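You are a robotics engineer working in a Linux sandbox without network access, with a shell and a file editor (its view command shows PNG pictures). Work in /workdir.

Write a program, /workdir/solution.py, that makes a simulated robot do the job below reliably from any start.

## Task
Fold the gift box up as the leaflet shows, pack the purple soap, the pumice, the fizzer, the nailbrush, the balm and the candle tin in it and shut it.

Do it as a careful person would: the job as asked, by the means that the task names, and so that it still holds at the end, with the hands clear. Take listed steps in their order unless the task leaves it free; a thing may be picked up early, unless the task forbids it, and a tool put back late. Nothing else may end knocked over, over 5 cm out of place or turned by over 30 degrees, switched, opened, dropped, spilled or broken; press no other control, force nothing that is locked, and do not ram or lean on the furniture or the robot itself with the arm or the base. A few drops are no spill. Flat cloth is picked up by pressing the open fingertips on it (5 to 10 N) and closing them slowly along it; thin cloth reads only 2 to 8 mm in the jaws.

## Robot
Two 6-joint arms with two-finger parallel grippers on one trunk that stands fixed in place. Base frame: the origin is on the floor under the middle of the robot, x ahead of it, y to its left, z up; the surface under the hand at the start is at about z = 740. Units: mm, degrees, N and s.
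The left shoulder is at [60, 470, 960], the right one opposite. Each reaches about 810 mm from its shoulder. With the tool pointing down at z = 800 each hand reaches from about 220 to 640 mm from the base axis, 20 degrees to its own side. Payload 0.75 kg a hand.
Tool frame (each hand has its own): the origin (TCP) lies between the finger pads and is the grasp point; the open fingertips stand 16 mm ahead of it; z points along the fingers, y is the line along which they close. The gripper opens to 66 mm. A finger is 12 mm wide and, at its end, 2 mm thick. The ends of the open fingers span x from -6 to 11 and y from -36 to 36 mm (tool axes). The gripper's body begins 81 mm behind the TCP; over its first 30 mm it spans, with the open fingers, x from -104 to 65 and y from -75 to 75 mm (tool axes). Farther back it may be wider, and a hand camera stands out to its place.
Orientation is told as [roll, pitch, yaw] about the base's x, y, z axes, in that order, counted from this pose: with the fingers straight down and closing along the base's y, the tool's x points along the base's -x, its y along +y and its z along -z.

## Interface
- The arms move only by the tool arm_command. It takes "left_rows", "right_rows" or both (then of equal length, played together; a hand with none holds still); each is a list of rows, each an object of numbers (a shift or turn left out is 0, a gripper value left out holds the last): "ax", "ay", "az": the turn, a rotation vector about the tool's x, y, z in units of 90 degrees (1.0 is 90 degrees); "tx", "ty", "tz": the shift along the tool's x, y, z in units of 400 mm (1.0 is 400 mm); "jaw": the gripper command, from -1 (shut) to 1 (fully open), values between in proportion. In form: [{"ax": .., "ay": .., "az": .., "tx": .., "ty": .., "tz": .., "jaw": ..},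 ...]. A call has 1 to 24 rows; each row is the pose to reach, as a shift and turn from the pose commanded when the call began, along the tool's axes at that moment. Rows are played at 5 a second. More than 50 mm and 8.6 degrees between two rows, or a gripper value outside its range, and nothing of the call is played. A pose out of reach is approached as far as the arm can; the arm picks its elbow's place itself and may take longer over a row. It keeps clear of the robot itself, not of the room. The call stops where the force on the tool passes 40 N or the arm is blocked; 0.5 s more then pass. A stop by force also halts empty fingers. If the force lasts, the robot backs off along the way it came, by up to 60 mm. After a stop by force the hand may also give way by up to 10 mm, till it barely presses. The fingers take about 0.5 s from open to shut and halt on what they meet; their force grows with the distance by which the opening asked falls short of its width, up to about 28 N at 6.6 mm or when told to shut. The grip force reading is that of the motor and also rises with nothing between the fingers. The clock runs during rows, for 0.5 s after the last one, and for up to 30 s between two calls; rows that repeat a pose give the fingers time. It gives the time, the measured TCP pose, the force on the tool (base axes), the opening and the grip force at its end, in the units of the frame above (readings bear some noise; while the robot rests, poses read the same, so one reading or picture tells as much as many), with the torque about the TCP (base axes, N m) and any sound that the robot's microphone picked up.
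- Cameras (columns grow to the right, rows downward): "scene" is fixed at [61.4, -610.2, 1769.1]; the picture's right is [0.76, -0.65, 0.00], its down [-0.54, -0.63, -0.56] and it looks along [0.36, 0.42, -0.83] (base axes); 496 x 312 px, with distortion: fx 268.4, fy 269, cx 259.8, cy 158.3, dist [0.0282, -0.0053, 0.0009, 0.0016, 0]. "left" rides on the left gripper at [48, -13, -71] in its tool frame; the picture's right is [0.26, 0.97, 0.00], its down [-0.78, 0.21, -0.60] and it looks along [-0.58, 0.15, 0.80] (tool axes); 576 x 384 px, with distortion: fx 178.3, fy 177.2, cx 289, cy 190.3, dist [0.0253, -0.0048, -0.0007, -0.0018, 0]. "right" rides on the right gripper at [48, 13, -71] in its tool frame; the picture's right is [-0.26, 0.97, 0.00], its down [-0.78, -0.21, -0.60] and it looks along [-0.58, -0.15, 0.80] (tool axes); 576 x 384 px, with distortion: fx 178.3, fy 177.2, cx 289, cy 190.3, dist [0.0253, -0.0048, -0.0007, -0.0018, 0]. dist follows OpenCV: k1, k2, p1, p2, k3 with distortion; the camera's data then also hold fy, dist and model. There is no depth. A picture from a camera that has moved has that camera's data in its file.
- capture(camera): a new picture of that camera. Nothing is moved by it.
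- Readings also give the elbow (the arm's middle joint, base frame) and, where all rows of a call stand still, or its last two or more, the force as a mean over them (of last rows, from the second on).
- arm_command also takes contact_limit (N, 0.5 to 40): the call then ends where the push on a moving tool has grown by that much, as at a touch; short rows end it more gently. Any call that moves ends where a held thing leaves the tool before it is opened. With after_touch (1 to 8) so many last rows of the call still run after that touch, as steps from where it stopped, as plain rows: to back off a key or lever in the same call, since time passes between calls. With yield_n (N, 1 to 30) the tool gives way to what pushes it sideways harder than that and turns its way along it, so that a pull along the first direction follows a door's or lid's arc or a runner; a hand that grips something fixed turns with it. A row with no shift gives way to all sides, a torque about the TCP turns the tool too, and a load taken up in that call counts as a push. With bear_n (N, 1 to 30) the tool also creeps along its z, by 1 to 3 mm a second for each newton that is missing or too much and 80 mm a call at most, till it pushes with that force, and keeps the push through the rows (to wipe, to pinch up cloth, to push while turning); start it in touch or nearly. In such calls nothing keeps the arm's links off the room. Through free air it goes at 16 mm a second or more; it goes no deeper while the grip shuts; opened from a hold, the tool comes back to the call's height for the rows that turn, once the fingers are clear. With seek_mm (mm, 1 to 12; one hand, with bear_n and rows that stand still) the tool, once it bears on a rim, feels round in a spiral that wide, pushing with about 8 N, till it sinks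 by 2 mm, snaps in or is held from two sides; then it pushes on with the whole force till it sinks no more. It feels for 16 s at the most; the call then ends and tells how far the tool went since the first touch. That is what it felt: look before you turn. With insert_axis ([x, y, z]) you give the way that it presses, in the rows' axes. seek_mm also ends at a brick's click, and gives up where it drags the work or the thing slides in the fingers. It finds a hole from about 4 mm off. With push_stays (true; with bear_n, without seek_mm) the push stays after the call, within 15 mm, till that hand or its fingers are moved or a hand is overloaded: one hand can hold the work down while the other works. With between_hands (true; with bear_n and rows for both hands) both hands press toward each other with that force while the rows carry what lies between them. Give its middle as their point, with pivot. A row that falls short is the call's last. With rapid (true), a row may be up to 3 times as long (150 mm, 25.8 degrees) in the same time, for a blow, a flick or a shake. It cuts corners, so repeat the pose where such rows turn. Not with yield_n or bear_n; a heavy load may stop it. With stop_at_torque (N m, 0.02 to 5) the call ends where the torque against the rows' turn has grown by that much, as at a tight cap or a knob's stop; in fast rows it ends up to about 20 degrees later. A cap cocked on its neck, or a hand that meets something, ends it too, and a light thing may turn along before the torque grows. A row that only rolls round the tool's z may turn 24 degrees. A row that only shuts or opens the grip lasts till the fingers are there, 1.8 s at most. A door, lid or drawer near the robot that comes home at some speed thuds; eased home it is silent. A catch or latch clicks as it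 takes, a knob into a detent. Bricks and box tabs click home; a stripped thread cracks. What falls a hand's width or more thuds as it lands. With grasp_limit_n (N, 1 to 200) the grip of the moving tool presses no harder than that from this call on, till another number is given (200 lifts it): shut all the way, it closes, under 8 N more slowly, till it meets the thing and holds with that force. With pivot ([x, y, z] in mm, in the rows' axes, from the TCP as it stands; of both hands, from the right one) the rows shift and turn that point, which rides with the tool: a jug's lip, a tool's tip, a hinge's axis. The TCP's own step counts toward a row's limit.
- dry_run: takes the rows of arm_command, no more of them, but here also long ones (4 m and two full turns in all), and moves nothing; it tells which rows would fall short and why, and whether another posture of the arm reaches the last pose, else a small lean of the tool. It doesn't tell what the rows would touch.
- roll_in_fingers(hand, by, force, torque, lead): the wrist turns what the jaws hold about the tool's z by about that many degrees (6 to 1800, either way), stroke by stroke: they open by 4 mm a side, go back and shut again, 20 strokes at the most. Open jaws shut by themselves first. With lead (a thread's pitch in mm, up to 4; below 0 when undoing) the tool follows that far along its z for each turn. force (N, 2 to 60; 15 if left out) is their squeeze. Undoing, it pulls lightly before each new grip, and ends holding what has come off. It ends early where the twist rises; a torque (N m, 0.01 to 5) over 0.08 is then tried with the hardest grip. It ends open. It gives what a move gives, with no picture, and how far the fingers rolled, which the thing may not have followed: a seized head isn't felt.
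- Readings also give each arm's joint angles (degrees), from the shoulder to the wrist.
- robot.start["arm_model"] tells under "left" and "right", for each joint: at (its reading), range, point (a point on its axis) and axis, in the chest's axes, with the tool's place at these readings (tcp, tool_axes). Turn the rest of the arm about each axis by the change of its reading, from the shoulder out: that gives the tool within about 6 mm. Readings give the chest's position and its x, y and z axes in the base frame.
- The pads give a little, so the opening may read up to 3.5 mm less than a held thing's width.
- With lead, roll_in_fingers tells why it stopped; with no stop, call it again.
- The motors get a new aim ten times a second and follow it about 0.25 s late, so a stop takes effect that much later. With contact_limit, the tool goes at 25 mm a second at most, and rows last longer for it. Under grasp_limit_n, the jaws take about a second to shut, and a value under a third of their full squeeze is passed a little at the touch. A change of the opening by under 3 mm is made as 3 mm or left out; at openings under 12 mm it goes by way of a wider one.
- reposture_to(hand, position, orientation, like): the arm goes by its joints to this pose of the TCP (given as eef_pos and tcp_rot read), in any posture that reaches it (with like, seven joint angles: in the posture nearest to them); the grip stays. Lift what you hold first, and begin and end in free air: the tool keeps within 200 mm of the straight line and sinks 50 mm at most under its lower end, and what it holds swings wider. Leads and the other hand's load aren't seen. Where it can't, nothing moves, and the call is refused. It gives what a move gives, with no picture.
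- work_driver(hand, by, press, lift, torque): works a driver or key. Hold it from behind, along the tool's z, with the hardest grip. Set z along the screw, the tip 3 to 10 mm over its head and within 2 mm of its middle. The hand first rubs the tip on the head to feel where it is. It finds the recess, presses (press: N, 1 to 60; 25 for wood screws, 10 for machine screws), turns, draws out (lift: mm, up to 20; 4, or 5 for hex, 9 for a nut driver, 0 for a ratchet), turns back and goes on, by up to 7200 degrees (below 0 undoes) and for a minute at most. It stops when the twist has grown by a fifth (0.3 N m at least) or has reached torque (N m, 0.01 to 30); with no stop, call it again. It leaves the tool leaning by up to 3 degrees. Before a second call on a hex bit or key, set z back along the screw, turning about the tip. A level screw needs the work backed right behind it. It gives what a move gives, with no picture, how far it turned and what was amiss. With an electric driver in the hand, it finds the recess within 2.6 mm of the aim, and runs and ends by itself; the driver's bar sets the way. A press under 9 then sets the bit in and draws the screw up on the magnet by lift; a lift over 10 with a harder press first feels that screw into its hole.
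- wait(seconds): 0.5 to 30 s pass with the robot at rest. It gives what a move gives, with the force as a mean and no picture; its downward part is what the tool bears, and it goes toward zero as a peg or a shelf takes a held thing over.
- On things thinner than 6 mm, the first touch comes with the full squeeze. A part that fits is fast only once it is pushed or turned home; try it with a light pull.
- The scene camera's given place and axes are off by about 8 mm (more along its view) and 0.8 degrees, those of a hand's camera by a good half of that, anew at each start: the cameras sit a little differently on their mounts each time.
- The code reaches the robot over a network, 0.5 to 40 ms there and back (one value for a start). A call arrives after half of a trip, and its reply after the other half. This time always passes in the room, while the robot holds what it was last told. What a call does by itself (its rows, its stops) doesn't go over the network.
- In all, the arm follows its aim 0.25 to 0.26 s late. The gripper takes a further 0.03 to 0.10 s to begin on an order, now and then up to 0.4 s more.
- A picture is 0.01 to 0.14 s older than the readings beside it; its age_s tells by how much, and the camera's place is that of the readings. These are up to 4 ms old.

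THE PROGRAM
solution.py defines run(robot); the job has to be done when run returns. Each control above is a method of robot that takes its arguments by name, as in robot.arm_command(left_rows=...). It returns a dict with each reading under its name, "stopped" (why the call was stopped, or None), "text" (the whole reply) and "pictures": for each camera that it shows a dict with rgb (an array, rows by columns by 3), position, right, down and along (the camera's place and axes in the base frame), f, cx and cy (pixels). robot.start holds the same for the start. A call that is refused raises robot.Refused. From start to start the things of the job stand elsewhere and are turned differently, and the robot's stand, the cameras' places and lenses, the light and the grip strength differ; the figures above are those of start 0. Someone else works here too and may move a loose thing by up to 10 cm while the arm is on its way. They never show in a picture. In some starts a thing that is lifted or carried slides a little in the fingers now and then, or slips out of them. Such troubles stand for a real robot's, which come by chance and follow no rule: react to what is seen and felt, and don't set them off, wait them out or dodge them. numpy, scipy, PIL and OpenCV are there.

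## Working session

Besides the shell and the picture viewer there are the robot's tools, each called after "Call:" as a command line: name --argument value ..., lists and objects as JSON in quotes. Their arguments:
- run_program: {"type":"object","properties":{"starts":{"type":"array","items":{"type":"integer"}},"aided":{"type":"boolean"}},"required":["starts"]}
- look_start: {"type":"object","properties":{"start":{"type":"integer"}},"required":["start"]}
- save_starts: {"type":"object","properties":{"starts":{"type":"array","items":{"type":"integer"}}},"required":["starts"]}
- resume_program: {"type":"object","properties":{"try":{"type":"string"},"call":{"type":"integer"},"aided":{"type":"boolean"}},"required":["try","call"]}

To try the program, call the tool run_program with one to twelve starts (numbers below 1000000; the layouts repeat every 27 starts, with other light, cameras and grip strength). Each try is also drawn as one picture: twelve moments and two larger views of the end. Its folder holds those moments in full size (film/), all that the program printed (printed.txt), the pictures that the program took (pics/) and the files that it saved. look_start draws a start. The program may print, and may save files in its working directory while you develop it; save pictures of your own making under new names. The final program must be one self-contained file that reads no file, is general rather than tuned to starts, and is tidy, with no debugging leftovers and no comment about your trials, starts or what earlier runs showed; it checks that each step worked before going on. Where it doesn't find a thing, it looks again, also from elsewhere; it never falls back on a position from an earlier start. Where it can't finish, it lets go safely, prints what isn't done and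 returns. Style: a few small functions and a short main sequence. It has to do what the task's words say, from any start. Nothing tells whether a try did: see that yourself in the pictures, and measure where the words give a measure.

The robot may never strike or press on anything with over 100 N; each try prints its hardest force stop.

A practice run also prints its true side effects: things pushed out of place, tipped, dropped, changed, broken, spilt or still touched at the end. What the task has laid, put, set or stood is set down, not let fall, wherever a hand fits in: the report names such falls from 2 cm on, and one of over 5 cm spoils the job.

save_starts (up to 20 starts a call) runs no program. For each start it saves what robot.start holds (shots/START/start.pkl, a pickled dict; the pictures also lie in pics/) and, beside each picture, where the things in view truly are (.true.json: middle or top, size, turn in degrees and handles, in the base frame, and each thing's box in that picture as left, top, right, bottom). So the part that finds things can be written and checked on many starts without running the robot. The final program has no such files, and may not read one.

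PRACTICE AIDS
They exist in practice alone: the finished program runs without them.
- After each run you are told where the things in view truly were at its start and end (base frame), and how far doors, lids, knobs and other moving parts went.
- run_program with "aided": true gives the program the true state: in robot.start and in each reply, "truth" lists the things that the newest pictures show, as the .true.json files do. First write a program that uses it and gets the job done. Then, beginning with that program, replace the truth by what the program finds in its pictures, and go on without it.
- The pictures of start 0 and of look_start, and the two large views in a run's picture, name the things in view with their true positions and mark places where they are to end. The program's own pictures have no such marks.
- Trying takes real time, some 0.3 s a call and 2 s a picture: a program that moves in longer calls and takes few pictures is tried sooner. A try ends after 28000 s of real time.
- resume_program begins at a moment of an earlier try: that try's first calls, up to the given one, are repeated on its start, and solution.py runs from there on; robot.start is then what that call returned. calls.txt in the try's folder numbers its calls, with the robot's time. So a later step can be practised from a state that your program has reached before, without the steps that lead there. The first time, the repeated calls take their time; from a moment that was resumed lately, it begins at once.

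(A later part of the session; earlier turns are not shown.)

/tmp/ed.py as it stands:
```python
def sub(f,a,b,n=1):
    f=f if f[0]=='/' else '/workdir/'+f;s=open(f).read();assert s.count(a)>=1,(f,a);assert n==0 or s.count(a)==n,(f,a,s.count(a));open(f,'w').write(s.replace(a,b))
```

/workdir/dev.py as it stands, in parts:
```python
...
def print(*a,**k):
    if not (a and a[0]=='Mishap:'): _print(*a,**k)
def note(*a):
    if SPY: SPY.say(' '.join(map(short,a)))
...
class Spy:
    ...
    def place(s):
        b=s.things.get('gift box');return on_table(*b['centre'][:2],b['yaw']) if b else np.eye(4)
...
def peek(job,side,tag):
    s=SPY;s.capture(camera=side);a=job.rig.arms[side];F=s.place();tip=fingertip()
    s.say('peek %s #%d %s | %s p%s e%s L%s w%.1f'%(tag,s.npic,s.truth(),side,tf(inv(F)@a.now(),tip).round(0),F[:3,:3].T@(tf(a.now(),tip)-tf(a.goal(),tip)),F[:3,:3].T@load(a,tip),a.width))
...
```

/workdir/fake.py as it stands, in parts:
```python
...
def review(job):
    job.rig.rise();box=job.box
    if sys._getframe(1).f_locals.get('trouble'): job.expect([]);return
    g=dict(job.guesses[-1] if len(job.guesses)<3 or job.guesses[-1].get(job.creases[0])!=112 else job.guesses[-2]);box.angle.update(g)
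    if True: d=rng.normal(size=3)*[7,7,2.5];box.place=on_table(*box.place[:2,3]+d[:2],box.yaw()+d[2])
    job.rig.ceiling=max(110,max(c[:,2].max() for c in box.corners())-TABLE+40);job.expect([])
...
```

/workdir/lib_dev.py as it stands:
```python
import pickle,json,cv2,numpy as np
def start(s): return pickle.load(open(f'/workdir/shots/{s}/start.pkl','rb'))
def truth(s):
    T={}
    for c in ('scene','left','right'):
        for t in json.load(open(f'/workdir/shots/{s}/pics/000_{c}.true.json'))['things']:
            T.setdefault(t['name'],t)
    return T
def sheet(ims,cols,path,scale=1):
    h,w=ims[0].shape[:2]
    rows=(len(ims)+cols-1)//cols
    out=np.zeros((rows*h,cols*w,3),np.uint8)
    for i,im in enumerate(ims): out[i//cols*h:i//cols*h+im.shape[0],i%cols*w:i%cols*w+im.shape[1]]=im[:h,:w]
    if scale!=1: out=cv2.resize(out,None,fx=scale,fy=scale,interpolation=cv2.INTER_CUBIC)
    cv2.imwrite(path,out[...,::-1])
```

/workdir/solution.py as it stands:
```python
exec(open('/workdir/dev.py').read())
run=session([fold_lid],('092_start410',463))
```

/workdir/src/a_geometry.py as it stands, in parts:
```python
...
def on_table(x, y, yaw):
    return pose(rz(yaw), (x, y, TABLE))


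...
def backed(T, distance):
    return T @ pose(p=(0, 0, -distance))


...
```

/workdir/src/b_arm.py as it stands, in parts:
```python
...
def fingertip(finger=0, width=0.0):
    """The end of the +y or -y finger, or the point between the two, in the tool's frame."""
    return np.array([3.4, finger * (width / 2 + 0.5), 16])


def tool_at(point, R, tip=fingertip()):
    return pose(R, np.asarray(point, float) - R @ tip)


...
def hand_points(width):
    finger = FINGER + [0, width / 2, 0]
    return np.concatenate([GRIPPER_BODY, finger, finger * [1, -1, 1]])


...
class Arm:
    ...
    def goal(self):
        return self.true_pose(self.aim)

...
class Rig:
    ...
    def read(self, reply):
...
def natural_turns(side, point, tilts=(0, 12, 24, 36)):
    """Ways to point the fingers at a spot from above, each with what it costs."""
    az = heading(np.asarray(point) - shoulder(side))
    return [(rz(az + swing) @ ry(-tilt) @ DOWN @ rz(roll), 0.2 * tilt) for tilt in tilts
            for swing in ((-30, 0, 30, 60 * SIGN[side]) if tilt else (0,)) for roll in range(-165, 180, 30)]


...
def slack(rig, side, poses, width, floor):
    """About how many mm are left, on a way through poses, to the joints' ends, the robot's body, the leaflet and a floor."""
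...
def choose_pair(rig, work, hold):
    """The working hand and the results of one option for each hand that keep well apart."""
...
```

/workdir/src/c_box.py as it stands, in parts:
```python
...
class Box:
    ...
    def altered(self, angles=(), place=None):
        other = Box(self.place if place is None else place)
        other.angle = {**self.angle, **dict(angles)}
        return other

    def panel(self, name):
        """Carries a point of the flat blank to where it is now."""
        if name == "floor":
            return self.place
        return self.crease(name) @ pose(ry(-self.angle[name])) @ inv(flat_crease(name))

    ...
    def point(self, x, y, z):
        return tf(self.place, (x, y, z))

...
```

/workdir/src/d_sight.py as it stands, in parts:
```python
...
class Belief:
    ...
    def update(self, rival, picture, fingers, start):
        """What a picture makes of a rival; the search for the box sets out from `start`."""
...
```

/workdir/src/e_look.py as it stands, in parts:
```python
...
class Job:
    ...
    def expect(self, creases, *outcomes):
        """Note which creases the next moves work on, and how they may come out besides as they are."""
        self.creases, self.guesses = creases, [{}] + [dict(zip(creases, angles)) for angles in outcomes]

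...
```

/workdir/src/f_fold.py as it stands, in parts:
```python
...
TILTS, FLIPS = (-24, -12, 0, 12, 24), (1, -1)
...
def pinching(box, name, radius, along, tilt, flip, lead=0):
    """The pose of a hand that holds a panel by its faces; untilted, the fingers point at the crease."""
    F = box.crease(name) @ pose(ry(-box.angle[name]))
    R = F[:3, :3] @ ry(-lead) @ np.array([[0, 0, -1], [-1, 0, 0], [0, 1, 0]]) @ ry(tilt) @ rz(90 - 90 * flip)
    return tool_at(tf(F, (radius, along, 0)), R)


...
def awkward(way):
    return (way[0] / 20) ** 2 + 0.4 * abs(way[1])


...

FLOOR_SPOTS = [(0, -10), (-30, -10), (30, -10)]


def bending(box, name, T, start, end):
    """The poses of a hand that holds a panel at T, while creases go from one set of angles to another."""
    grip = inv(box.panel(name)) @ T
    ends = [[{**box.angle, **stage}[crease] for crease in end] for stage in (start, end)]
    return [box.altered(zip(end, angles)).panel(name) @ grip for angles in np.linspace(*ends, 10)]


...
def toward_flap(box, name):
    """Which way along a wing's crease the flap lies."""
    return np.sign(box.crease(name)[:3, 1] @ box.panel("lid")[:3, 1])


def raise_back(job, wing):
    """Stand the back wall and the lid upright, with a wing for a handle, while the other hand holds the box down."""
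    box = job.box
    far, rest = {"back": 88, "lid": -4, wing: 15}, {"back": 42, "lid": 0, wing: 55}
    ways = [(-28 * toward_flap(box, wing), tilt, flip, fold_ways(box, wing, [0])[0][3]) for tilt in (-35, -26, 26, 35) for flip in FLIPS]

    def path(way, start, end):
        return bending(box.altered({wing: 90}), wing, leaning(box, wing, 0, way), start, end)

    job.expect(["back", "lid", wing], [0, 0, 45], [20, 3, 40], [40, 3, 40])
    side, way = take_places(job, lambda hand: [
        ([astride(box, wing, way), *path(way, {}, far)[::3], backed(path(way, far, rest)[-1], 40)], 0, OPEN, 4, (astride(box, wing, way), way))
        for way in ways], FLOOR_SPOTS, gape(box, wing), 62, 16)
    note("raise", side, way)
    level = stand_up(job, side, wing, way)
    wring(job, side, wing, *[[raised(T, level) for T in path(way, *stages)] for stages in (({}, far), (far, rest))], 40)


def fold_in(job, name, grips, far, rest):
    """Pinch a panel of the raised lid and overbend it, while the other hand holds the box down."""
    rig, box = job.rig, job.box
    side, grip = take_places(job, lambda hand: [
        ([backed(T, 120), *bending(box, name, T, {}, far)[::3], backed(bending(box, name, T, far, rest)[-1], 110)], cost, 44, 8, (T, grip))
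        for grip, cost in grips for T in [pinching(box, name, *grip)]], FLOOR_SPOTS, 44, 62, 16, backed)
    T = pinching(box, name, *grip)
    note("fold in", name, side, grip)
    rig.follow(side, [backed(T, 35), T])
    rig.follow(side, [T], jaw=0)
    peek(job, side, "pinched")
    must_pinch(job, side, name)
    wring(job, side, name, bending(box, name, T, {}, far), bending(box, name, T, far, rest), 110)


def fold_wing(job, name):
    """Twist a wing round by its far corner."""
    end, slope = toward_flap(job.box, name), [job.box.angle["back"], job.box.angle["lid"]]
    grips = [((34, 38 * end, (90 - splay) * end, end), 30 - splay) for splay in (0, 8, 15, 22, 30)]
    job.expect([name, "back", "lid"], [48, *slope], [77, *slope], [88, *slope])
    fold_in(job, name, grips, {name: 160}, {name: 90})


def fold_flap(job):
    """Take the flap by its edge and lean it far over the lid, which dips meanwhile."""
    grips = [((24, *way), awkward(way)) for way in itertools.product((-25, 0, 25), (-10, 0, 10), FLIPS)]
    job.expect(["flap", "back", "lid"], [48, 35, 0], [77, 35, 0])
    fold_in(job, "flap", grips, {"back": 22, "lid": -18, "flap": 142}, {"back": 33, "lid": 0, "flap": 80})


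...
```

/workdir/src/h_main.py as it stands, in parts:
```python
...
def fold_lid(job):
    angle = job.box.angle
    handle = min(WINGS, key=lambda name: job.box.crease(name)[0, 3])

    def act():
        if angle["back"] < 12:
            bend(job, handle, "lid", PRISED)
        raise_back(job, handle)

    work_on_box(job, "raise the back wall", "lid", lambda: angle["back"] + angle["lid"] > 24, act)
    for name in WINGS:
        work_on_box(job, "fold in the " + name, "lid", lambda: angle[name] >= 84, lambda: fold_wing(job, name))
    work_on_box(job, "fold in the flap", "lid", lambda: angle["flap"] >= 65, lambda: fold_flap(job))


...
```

```bash
cd /workdir; cut -c1-220 runs/099_start410/log.txt | sed -E 's/ (fe.|s.|front|inner)=[0-9]+( |$)/ /g; s/ (fe.|s.|front|inner)=[0-9]+( |$)/ /g' | grep -v "slip " | head -70
```

```text
 463  802 == raise the back wall | box (394,-40,-1) rim=88 be+=90 be-=89 
 463  802 == fold up the wing- | box (394,-40,-1) rim=88 be+=90 be-=89 
 463  802 score ((27,left))
 469  812 fit check #1 l ok (48, 0) err(0,3,1) w-=-0~1.7/0 be-=89~2.3/82
 476  827 lever wing- left (0,0,1) level 1.4 lean 48 w 39.6 drift -4.8 trim 0.0
 483  837 fit review #2 l ok (55, 1) err(1,5,2) w-=19~2.2/23 be-=89~3.0/82
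 483  837 left gap inf room 22 23
 488  846 fit check #3 r ok (72, 4) err(1,6,1) back=-0~0.6/-0? lid=0~0.1/0? w-=19~2.2/23
 492  850 fit check #4 l ok (59, 6) err(3,3,2) back=0~0.3/-0? lid=0~0.1/0? w-=19~1.8/23
 492  850 raise left (28,-35,1,14)
 496  859 stand wing- left (28,-35,1,14) level 3.8 w 1.8
 500  873 peek wrung #5 (394,-47,-4) back=82 be+=89 rim=86 w-=18 | left p[-115.   96.  127.] e[-3.7  1.8 -3.6] L[ 3.  -3.9  0.7] w2.0
 507  883 fit review #6 l ok (78, 7) err(2,4,1) back=33~1.7/82? lid=-1~2.0/2? w-=42~1.0/43 R32:-2 31:-8 31:-14
 507  883 == fold in the wing+ | box (396,-44,-2) rim=88 back=33 be+=90 w-=42 be-=88 
 507  883 left gap inf room 23 23
 513  897 fit check #8 r ok (65, 20) err(0,6,1) back=32~1.4/33 lid=-0~1.6/-1? w+=0~2.0/0?
 517  902 fit check #9 l ok (45, 6) err(1,3,1) back=33~1.3/33? lid=-1~1.5/-1? w+=1~1.3/0
 517  902 fold in wing+ left (34,38,75,1)
 520  904 peek pinched #10 (393,-48,-3) be+=89 rim=86 s-=89 be-=89 | left p[114. 258. 102.] e[-1.2  0.2 -1.6] L[ 1.2 -0.5  0.6] w1.8
 524  920 peek wrung #11 (392,-48,-3) lid=-7 rim=86 w+=148 flap=-19 | left p[ 51. 254. 110.] e[ 0.5  2.4 -3. ] L[-4.8  2.4  3.5] w3.6
 531  931 fit review #12 l ok (59, 8) err(4,7,1) back=35~2.5/33? lid=-6~3.0/-3? flap=0~0.1/-8 w+=89~1.5/86 R77:-14 48:-30 1:-31
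 531  931 == fold in the wing- | box (396,-42,-2) rim=88 back=35 lid=-6 w+=89 be+=89 w-=44 be-=88 
 531  931 left gap inf room 30 23
 534  935 fit check #14 r ok (79, 12) err(1,7,1) back=34~2.0/33? lid=-5~2.3/-3? w-=44~2.2/43?
 538  940 fit check #15 l ok (49, 2) err(-1,7,1) back=35~1.5/33? lid=-6~1.9/-3? w-=45~1.1/43
 538  940 fold in wing- left (34,-38,-68,-1)
 541  943 peek pinched #16 (392,-49,-3) be+=89 rim=86 w-=44 be-=89 | left p[-110.  249.  121.] e[ 0.7 -0.2 -0.1] L[-2.   1.9  2.1] w1.8
 545  956 peek wrung #17 (390,-49,-3) lid=-4 rim=86 flap=-21 w-=154 | left p[-54. 256. 110.] e[-0.9 -1.1 -0.2] L[ 1.6 -0.4 -0.3] w2.2
 552  967 fit review #18 l ok (32, 10) err(1,6,1) back=36~2.7/33? lid=-9~3.1/-4? flap=0~0.1/-9 w-=88~9.1/90 R77:-17 48:-18 45:-19
 552  967 fit review #19 r ok (78, 11) err(-0,6,1) back=35~2.2/33? lid=-7~2.6/-4? flap=0~0.1/-9 w-=91~1.5/90 R89:-16 87:-30 45:-59
 552  967 == fold in the flap | box (390,-44,-2) rim=89 back=35 lid=-7 w+=86 be+=89 w-=91 be-=90 
 552  967 left gap 29 room 26 23
 556  978 fit check #20 r ok (50, 1) err(0,6,1) back=35~2.3/32 lid=-7~2.6/-4? flap=0~2.0/-9
 560  983 fit check #21 l ok (21, 1) err(1,5,2) back=35~2.0/32? lid=-7~2.5/-4? flap=0~2.8/-9
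 560  983 fold in flap left (24,0,0,-1)
 563  985 peek pinched #22 (389,-51,-3) be+=89 rim=86 flap=-2 | left p[ -7. 314. 122.] e[-1.   0.7 -0.3] L[ 0.7 -0.7 -0.8] w1.8
 567  999 peek wrung #23 (388,-51,-3) be+=89 rim=86 w+=86 flap=137 w-=90 | left p[ -5. 296.  47.] e[-0.2 -1.8  0.5] L[-0.3  0.8  0.3] w1.8
 574 1009 fit review #24 l ok (62, 3) err(-1,4,1) back=15~3.4/15? lid=-2~4.6/-1? flap=80~2.0/79 R78:-6 0:-41
 574 1009 fit review #25 r ok (62, 1) err(-1,4,1) back=15~3.2/15? lid=-2~4.4/-1? flap=80~1.7/79 R79:-5 0:-41
```

```bash
cd /workdir && cat > /tmp/rch2.py <<'E'
import os,sys;os.makedirs('/tmp/fk',exist_ok=True);os.chdir('/tmp/fk');sys.path.insert(0,'/workdir')
exec(open('/workdir/dev.py').read())
from lib_dev import start
class R: pass
r=R();r.start=dict(start(0));job=Job(r);rig=job.rig;box=job.box
box.angle.update({'side+':89,'side-':89,'front':89,'rim':88,'inner':92,'back':32,'lid':-3,'flap':-8,'wing+':88,'wing-':88})
def card(b): return cKDTree(np.concatenate([tf(b.panel(k),OUTLINE[1][OUTLINE[0]==i]) for i,k in enumerate(NAMES) if 'wing' in k]))
for P in ((385,-50,-2),(400,-45,0),(398,10,0)):
  box.place=on_table(*P);print('place',P)
  for far in ((10,0,142),(15,0,142),(20,0,142),(25,0,142),(20,0,136),(50,0,70),(55,0,65),(60,0,60),(70,0,55)):
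    far=dict(zip(('back','lid','flap'),far));o=[]
    for w in itertools.product((-25,0,25),(-24,-12,0,12,24),FLIPS):
      T=pinching(box,'flap',24,*w);Ts=bending(box,'flap',T,{},far)
      g=card(box.altered(far)).query(tf(Ts[-1],hand_points(2)))[0].min()
      o.append((round(slack(rig,'left',[backed(T,120)]+Ts[::3],44,8)),round(g),w))
    print('  ',list(far.values()),[a for a in sorted(o,reverse=True) if a[1]>8][:5])
E
python3 /tmp/rch2.py
```

```text
place (385, -50, -2)
   [10, 0, 142] [(20, 25, (0, 0, -1)), (17, 30, (-25, 12, -1)), (17, 23, (-25, 0, -1)), (16, 13, (25, -12, -1)), (12, 11, (-25, 24, -1))]
   [15, 0, 142] [(25, 30, (-25, 12, -1)), (21, 25, (0, 0, -1)), (13, 11, (-25, 24, -1)), (10, 23, (-25, 0, -1)), (7, 13, (25, -12, -1))]
   [20, 0, 142] [(23, 30, (-25, 12, -1)), (16, 11, (-25, 24, -1)), (10, 25, (0, 0, -1)), (2, 23, (-25, 0, -1)), (-13, 13, (25, -12, -1))]
   [25, 0, 142] [(19, 11, (-25, 24, -1)), (16, 30, (-25, 12, -1)), (-8, 25, (0, 0, -1)), (-14, 23, (-25, 0, -1)), (-34, 13, (25, -12, -1))]
   [20, 0, 136] [(30, 33, (-25, 12, -1)), (30, 13, (25, 0, -1)), (30, 10, (0, 12, -1)), (25, 28, (0, 0, -1)), (16, 25, (-25, 0, -1))]
   [50, 0, 70] [(30, 73, (0, 0, -1)), (30, 63, (0, 12, -1)), (30, 58, (25, -12, -1)), (30, 57, (-25, 12, -1)), (30, 54, (25, 0, -1))]
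   [55, 0, 65] [(30, 75, (0, 0, -1)), (30, 66, (0, 12, -1)), (30, 58, (-25, 12, -1)), (30, 56, (25, 0, -1)), (30, 50, (25, 12, -1))]
   [60, 0, 60] [(30, 70, (0, 12, -1)), (30, 58, (25, 0, -1)), (30, 58, (-25, 12, -1)), (30, 52, (25, 12, -1)), (27, 56, (-25, 24, -1))]
   [70, 0, 55] [(27, 60, (-25, 24, -1)), (23, 56, (0, 24, -1)), (23, 54, (25, 12, -1)), (19, 49, (25, 24, -1)), (10, 74, (0, 12, -1))]
place (400, -45, 0)
   [10, 0, 142] [(20, 25, (0, 0, -1)), (17, 30, (-25, 12, -1)), (16, 13, (25, -12, -1)), (15, 23, (-25, 0, -1)), (11, 11, (-25, 24, -1))]
   [15, 0, 142] [(25, 30, (-25, 12, -1)), (19, 25, (0, 0, -1)), (12, 11, (-25, 24, -1)), (8, 23, (-25, 0, -1)), (4, 13, (25, -12, -1))]
   [20, 0, 142] [(21, 30, (-25, 12, -1)), (15, 11, (-25, 24, -1)), (7, 25, (0, 0, -1)), (-1, 23, (-25, 0, -1)), (-17, 13, (25, -12, -1))]
   [25, 0, 142] [(18, 11, (-25, 24, -1)), (13, 30, (-25, 12, -1)), (-12, 25, (0, 0, -1)), (-18, 23, (-25, 0, -1)), (-37, 13, (25, -12, -1))]
   [20, 0, 136] [(30, 33, (-25, 12, -1)), (30, 10, (0, 12, -1)), (27, 13, (25, 0, -1)), (23, 28, (0, 0, -1)), (14, 25, (-25, 0, -1))]
   [50, 0, 70] [(30, 73, (0, 0, -1)), (30, 63, (0, 12, -1)), (30, 57, (-25, 12, -1)), (30, 54, (25, 0, -1)), (30, 51, (-25, 0, -1))]
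   [55, 0, 65] [(30, 75, (0, 0, -1)), (30, 66, (0, 12, -1)), (30, 58, (-25, 12, -1)), (30, 56, (25, 0, -1)), (30, 50, (25, 12, -1))]
   [60, 0, 60] [(30, 70, (0, 12, -1)), (30, 58, (25, 0, -1)), (30, 58, (-25, 12, -1)), (30, 52, (25, 12, -1)), (25, 56, (-25, 24, -1))]
   [70, 0, 55] [(25, 60, (-25, 24, -1)), (21, 56, (0, 24, -1)), (19, 54, (25, 12, -1)), (17, 49, (25, 24, -1)), (7, 74, (0, 12, -1))]
place (398, 10, 0)
   [10, 0, 142] [(20, 25, (0, 0, -1)), (20, 23, (-25, 0, -1)), (17, 30, (-25, 12, -1)), (16, 16, (0, -12, -1)), (16, 13, (25, -12, -1))]
   [15, 0, 142] [(27, 25, (0, 0, -1)), (27, 23, (-25, 0, -1)), (25, 30, (-25, 12, -1)), (24, 16, (0, -12, -1)), (24, 13, (25, -12, -1))]
   [20, 0, 142] [(30, 30, (-25, 12, -1)), (30, 25, (0, 0, -1)), (28, 23, (-25, 0, -1)), (20, 11, (-25, 24, -1)), (14, 13, (25, -12, -1))]
   [25, 0, 142] [(30, 30, (-25, 12, -1)), (21, 11, (-25, 24, -1)), (17, 25, (0, 0, -1)), (14, 23, (-25, 0, -1)), (-4, 13, (25, -12, -1))]
   [20, 0, 136] [(30, 33, (-25, 12, -1)), (30, 28, (0, 0, -1)), (30, 25, (-25, 0, -1)), (30, 13, (25, 0, -1)), (30, 10, (0, 12, -1))]
   [50, 0, 70] [(30, 73, (0, 0, -1)), (30, 63, (0, 12, -1)), (30, 61, (0, -12, -1)), (30, 58, (25, -12, -1)), (30, 57, (-25, 12, -1))]
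   [55, 0, 65] [(30, 75, (0, 0, -1)), (30, 66, (0, 12, -1)), (30, 64, (0, -12, -1)), (30, 59, (25, -12, -1)), (30, 58, (-25, 12, -1))]
   [60, 0, 60] [(30, 77, (0, 0, -1)), (30, 70, (0, 12, -1)), (30, 58, (25, 0, -1)), (30, 58, (-25, 12, -1)), (30, 56, (-25, 24, -1))]
   [70, 0, 55] [(30, 74, (0, 12, -1)), (30, 60, (-25, 24, -1)), (30, 59, (-25, 12, -1)), (30, 56, (0, 24, -1)), (30, 54, (25, 12, -1))]
```

```bash
cd /workdir && python3 - <<'E'
exec(open('/tmp/ed.py').read())
f='src/f_fold.py'
sub(f,'''    """Take the flap by its edge and lean it far over the lid, which dips meanwhile."""
    grips = [((24, *way), awkward(way)) for way in itertools.product((-25, 0, 25), (-10, 0, 10), FLIPS)]
    job.expect(["flap", "back", "lid"], [48, 35, 0], [77, 35, 0])
    fold_in(job, "flap", grips, {"back": 22, "lid": -18, "flap": 142}, {"back": 33, "lid": 0, "flap": 80})''','''    """Take the flap by its edge and lean it far over the lid, between the wings."""
    grips = [((24, -25 * shift, 12 * shift, flip), 0) for shift in (-1, 0, 1) for flip in FLIPS]
    job.expect(["flap", "back", "lid"], [48], [77], [77, 20])
    fold_in(job, "flap", grips, {"back": 24, "lid": 0, "flap": 142}, {"back": 36, "lid": 0, "flap": 80})''')
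sub(f,'''    end, slope = toward_flap(job.box, name), [job.box.angle["back"], job.box.angle["lid"]]
''','''    end = toward_flap(job.box, name)
''')
sub(f,'''job.expect([name, "back", "lid"], [48, *slope], [77, *slope], [88, *slope])''','''job.expect([name, "back", "lid", "flap"], [48], [77], [88])''')
sub(f,"[0, 0, 45], [20, 3, 40], [40, 3, 40])","[0, 0, 45], [18, 0, 42], [33, 0, 42])")
sub(f,'''    peek(job, side, "pinched")
''','')
sub('src/h_main.py','angle[name] >= 84','angle[name] >= 85')
sub('fake.py',"    if len(job.guesses)<3 or","    if len(job.guesses)<3 or") if 0 else None
sub(f,'''note("fold in", name, side, grip)''','''note("fold in", name, side, grip, tf(inv(box.place) @ rig.arms[OTHER[side]].goal(), [fingertip(), (0, 0, -200)]).ravel().round())''')
E
for s in 0 1 2; do SEED=$s LID=1 python3 fake.py 0 5 8 2>&1 | grep -v "parked 0" | cut -c1-200; for k in 0 5 8; do grep -A1 " gap " /tmp/fk/$k/log.txt | grep -v "^--" | cut -c11-100 | tr '\n' '|' | sed 's/left/L/g;s/right/R/g;s/fold in //g;s/  */ /g'; echo; done; done
```

```text
0 FAILED at fold in the flap : Trouble('could not fold in the flap') t=324 cpu=8
5 FAILED at fold in the flap : Trouble('could not fold in the flap') t=327 cpu=8
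8 FAILED at fold in the flap : Trouble('could not fold in the flap') t=325 cpu=8
L gap inf room 25 23|raise L (28,-35,1,14)|L gap inf room 24 23|wing+ L (34,38,75,1) [ -0. -10. 1. -3. -10. 217.]|L gap inf room 20 23|wing- L (34,-38,-68,-1) [ -0. -10. 1. -3. -10. 217.]|
L gap inf room 12 23|raise L (28,-35,1,14)|L gap inf room 21 23|wing+ L (34,38,68,1) [ -0. -10. 1. -3. -10. 217.]|L gap inf room 19 23|wing- L (34,-38,-75,-1) [ -0. -10. 1. -3. -10. 217.]|
L gap inf room 4 23|raise L (28,-35,1,14)|L gap inf room 30 23|wing+ L (34,38,68,1) [ -0. -10. 1. -3. -10. 217.]|L gap inf room 30 23|wing- L (34,-38,-75,-1) [ -0. -10. 1. -3. -10. 217.]|
0 FAILED at fold in the flap : Trouble('could not fold in the flap') t=324 cpu=8
5 FAILED at fold in the flap : Trouble('could not fold in the flap') t=331 cpu=8
8 FAILED at fold in the flap : Trouble('could not fold in the flap') t=325 cpu=8
L gap inf room 23 23|raise L (28,-35,1,14)|L gap inf room 27 23|wing+ L (34,38,68,1) [ -0. -10. 1. -3. -10. 217.]|L gap inf room 28 23|wing- L (34,-38,-75,-1) [ -0. -10. 1. -3. -10. 217.]|
L gap inf room 25 23|raise L (28,-35,1,14)|L gap inf room 19 23|wing+ L (34,38,75,1) [ -0. -10. 1. -3. -10. 217.]|L gap inf room 23 23|wing- L (34,-38,-68,-1) [ -0. -10. 1. -3. -10. 217.]|
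L gap inf room 25 23|raise L (28,-35,1,14)|L gap inf room 22 23|wing+ L (34,38,75,1) [ -0. -10. 1. -3. -10. 217.]|L gap inf room 30 23|wing- L (34,-38,-68,-1) [ -0. -10. 1. -3. -11. 217.]|
0 FAILED at fold in the flap : Trouble('could not fold in the flap') t=330 cpu=8
5 FAILED at fold in the flap : Trouble('could not fold in the flap') t=324 cpu=8
8 FAILED at fold in the flap : Trouble('could not fold in the flap') t=325 cpu=8
L gap inf room 13 23|raise L (28,-35,1,14)|L gap inf room 30 23|wing+ L (34,38,68,1) [ -0. -10. 1. -3. -10. 217.]|L gap inf room 28 23|wing- L (34,-38,-75,-1) [ -0. -10. 1. -3. -10. 217.]|
L gap inf room 19 23|raise L (28,-35,1,14)|L gap inf room 30 23|wing+ L (34,38,75,1) [ -0. -10. 1. -3. -10. 217.]|L gap inf room 28 23|wing- L (34,-38,-75,-1) [ -0. -10. 1. -3. -10. 217.]|
L gap inf room 4 23|raise L (28,-35,1,14)|L gap inf room 28 23|wing+ L (34,38,68,1) [ -0. -10. 1. -3. -10. 217.]|L gap inf room 28 23|wing- L (34,-38,-75,-1) [ -0. -10. 1. -3. -10. 217.]|
```

```bash
cd /workdir && cat > /tmp/rch3.py <<'E'
import os,sys;os.makedirs('/tmp/fk',exist_ok=True);os.chdir('/tmp/fk');sys.path.insert(0,'/workdir')
exec(open('/workdir/dev.py').read())
from lib_dev import start
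class R: pass
r=R();r.start=dict(start(0));job=Job(r);rig=job.rig;box=job.box
box.angle.update({'side+':89,'side-':89,'front':89,'rim':88,'inner':92,'back':32,'lid':-3,'flap':-8,'wing+':88,'wing-':88,'back ear+':89,'back ear-':89,'front ear+':89,'front ear-':89})
def card(b,f): return cKDTree(np.concatenate([tf(b.panel(k),OUTLINE[1][OUTLINE[0]==i]) for i,k in enumerate(NAMES) if f(k)]))
for P in ((385,-50,-2),(398,10,0),(390,45,181)):
  box.place=on_table(*P);print('place',P)
  for b in (18,24):
   for spots in ([(0,-10),(30,-10),(-30,-10)],[(0,-30),(30,-30),(-30,-30)],[(0,-45),(35,-45),(-35,-45)]):
    far=dict(back=b,lid=0,flap=142)
    grips=[((24,-25*s,12*s,f),0) for s in (-1,0,1) for f in FLIPS]
    work=lambda hand:[([backed(T,120),*bending(box,'flap',T,{},far)[::3]],c,44,8,(T,g)) for g,c in grips for T in [pinching(box,'flap',*g)]]
    holds=lambda hand:[([tool_at(box.point(*s,CARD),R)],c,0,62,(s,R)) for s in spots for R,c in natural_turns(hand,box.point(*s,0))]
    out=[];note=lambda *a:out.append(a[0])
    try:
        side,(T,g),(s,R)=choose_pair(rig,work,holds);H=tool_at(box.point(*s,CARD),R)
        E=bending(box,'flap',T,{},far)[-1]
        print('  ',b,out,g,s,(box.place[:3,:3].T@R[:,2]).round(2).tolist(),'wall gap %.0f'%card(box,lambda k:k!='floor').query(tf(H,hand_points(0)))[0].min(),'wing gap %.0f'%card(box.altered(far),lambda k:'wing' in k).query(tf(E,hand_points(2)))[0].min())
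    except NoRoom: print('  ',b,spots[0],'none')
E
python3 /tmp/rch3.py; grep -n "def raised_card" -A8 src/*.py
```

```text
place (385, -50, -2)
   18 ['left gap 7 room 26 14'] (24, -25, 12, -1) (30, -10) [-0.07, 0.19, -0.98] wall gap 18 wing gap 30
   18 ['left gap 19 room 26 20'] (24, -25, 12, -1) (-30, -30) [0.02, 0.21, -0.98] wall gap 8 wing gap 30
   18 ['left gap inf room 26 20'] (24, -25, 12, -1) (35, -45) [0.04, 0.2, -0.98] wall gap 2 wing gap 30
   24 (0, -10) none
   24 ['left gap 10 room 17 14'] (24, -25, 12, -1) (30, -30) [-0.07, 0.2, -0.98] wall gap 9 wing gap 30
   24 ['left gap 21 room 17 20'] (24, -25, 12, -1) (-35, -45) [0.02, 0.21, -0.98] wall gap 4 wing gap 30
place (398, 10, 0)
   18 ['left gap 9 room 22 20'] (24, 25, -12, -1) (-30, -10) [0.19, 0.09, -0.98] wall gap 16 wing gap 13
   18 ['left gap 22 room 22 20'] (24, 25, -12, -1) (-30, -30) [0.02, 0.21, -0.98] wall gap 8 wing gap 13
   18 ['left gap inf room 30 20'] (24, 0, 0, -1) (0, -45) [0.03, 0.21, -0.98] wall gap 3 wing gap 25
   24 (0, -10) none
   24 ['left gap 9 room 30 14'] (24, -25, 12, -1) (30, -30) [-0.07, 0.19, -0.98] wall gap 10 wing gap 30
   24 ['left gap 21 room 30 20'] (24, -25, 12, -1) (-35, -45) [0.02, 0.21, -0.98] wall gap 4 wing gap 30
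place (390, 45, 181)
   18 ['right gap 8 room 27 14'] (24, 25, -12, 1) (-30, -10) [0.07, 0.2, -0.98] wall gap 18 wing gap 30
   18 ['right gap 19 room 27 20'] (24, 25, -12, 1) (30, -30) [-0.02, 0.21, -0.98] wall gap 8 wing gap 30
   18 ['right gap inf room 27 20'] (24, 25, -12, 1) (35, -45) [-0.02, 0.21, -0.98] wall gap 3 wing gap 30
   24 (0, -10) none
   24 ['right gap 11 room 18 14'] (24, 25, -12, 1) (-30, -30) [0.07, 0.2, -0.98] wall gap 9 wing gap 30
   24 ['right gap 21 room 18 20'] (24, 25, -12, 1) (-35, -45) [-0.05, 0.2, -0.98] wall gap 2 wing gap 30
src/g_pack.py:26:def raised_card(box):
src/g_pack.py-27-    """Points along the edges of the panels that stand up."""
src/g_pack.py-28-    points = np.concatenate([tf(box.panel(name), OUTLINE[1][OUTLINE[0] == k]) for k, name in enumerate(NAMES)])
src/g_pack.py-29-    return points[points[:, 2] > TABLE + 20]
src/g_pack.py-30-
src/g_pack.py-31-
src/g_pack.py-32-def clash(job, name):
src/g_pack.py-33-    """A measure of how much the box or the other things are in the way of a hand that takes a thing and sets out for a pose."""
src/g_pack.py-34-    tops = [tf(place, ITEMS[other].outline * share + [0, 0, ITEMS[other].height])
```

```bash
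cd /workdir && python3 - <<'E'
exec(open('/tmp/ed.py').read())
f='src/f_fold.py'
sub(f,'''FLOOR_SPOTS = [(0, -10), (-30, -10), (30, -10)]
''','''def floor_spots(job):
    """Where a hand may press the box's floor: well clear of the lid, or else between the things that lie there."""
    return [(x, -10 if job.laid else -28) for x in (-30, 0, 30)]
''')
sub(f,'FLOOR_SPOTS','floor_spots(job)',2)
sub(f,'{"back": 24, "lid": 0, "flap": 142}','{"back": 22, "lid": 0, "flap": 142}')
sub(f,'''[48], [77], [77, 20])''','''[48], [77, 20, 3], [77])''')
sub('fake.py',"g=dict(job.guesses[-1] if len(job.guesses)<3 or job.guesses[-1].get(job.creases[0])!=112 else job.guesses[-2])","g=dict(job.guesses[-1] if len(job.guesses)<3 or (job.guesses[-1].get(job.creases[0])!=112 and job.creases[:2]!=['flap','back']) else job.guesses[-2])")
E
(SEED=1 python3 fake.py 0 5 > /tmp/f1.txt 2>&1 &) ; SEED=2 python3 fake.py 3 8 2>&1 | cut -c1-220; sleep 3; cut -c1-220 /tmp/f1.txt; for k in 0 5 3 8; do awk '/== raise the back/{p=1} /== pack/{p=0} p' /tmp/fk/$k/log.txt | grep -A1 " gap " | grep -v "^--" | cut -c11-100 | tr '\n' '|' | sed 's/left/L/g;s/right/R/g;s/fold in //g;s/  */ /g'; echo; done
```

```text
3 DONE t=1172 cpu=33
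   carries: ['fold in the back ear+', 'roll the front wall', 'er wing- left (0,0,-1) level -0.1 lean 48 w 53.5 drift -8.1 trim 0.0'] parked 5
    575 1157 WARN GAP shut the lid ['order:225', 'shut_lid:513'] (16,)
8 DONE t=1099 cpu=28
   carries: ['fold in the back ear+', 'roll the front wall'] parked 4
    543 1084 WARN GAP shut the lid ['order:225', 'shut_lid:513'] (17,)
0 DONE t=1091 cpu=20
   carries: ['fold in the back ear+', 'roll the front wall'] parked 3
    528 1076 WARN GAP shut the lid ['order:225', 'shut_lid:513'] (17,)
5 DONE t=1192 cpu=38
   carries: ['fold in the back ear+', 'fold in the front ear-', 'roll the front wall', 'fold in the flap'] parked 5
    594 1176 WARN GAP shut the lid ['order:225', 'shut_lid:513'] (18,)
L gap inf room 25 23|raise L (28,-35,1,14)|L gap inf room 30 23|wing+ L (34,38,82,1) [-30. -28. 1. -33. -29. 217.]|L gap inf room 30 23|wing- L (34,-38,-68,-1) [-30. -28. 1. -33. -29. 217.]|L gap 13 room 10 14|flap L (24,-25,12,-1) [ 30. -28. 1. 46. -72. 212.]|
L gap inf room 25 23|raise L (28,-35,1,14)|L gap inf room 19 23|wing+ L (34,38,75,1) [-30. -28. 1. -33. -28. 217.]|L gap inf room 30 23|wing- L (34,-38,-68,-1) [-30. -28. 1. -33. -29. 217.]|L gap 13 room 30 14|flap L (24,-25,12,-1) [ 30. -28. 1. 47. -72. 212.]|
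L gap inf room 14 23|raise L (28,-35,1,14)|L gap inf room 30 23|wing+ L (34,38,68,1) [-30. -28. 1. -33. -28. 217.]|L gap inf room 17 23|wing- L (34,-38,-75,-1) [-30. -28. 1. -33. -28. 217.]|L gap 14 room 30 14|flap L (24,-25,12,-1) [ 30. -28. 1. 43. -73. 212.]|
L gap inf room 25 23|raise L (28,-35,1,14)|L gap inf room 30 23|wing+ L (34,38,90,1) [-30. -28. 1. -33. -29. 217.]|L gap inf room 30 23|wing- L (34,-38,-68,-1) [-30. -28. 1. -33. -29. 217.]|L gap 8 room 8 20|flap L (24,-25,12,-1) [-30. -28. 1. -33. -76. 212.]|
```

```bash
cd /workdir && cp -r src old/src_100 && printf "exec(open('/workdir/dev.py').read())\nrun=session()\n" > solution.py && cat solution.py summ.py | head -30
```

```text
exec(open('/workdir/dev.py').read())
run=session()
"""summ.py NNN: per start, the steps with their counts, and the troubles"""
import sys,glob,re,itertools
for d in sorted(glob.glob('runs/%s_start*'%sys.argv[1])):
    L=open(d+'/log.txt').read().split('\n');out=[];last=None
    for l in L:
        m=re.match(r' *(\d+) +(\d+) == (.*?) \|',l)
        if m:
            w=re.sub(r'fold (up|in) the |the |purple | wall| tin','',m[3]).replace('put aside ','p:').replace('pack ','k:').replace('front ear','fe').replace('back ear','be').replace('prise up a side','prise').replace('straighten blank','str')
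            if w==last: out[-1][1]+=1
            else: out.append([w,1,''])
            last=w
        elif 'no room' in l and out: out[-1][2]+='c'
        elif 'TROUBLE' in l and out: out[-1][2]+='[%s %s]'%(l.split()[0],l.split('TROUBLE ')[1][:34])
        elif ' lever ' in l and out and int(re.search(r'lean (\d+)',l)[1])<=36: out[-1][2]+='x'
    print(d.split('_start')[1],' '.join(w+('*%d'%n if n>1 else '')+t for w,n,t in out if n>1 or t),'|',open(d+'/printed.txt').read().strip()[-70:])
```

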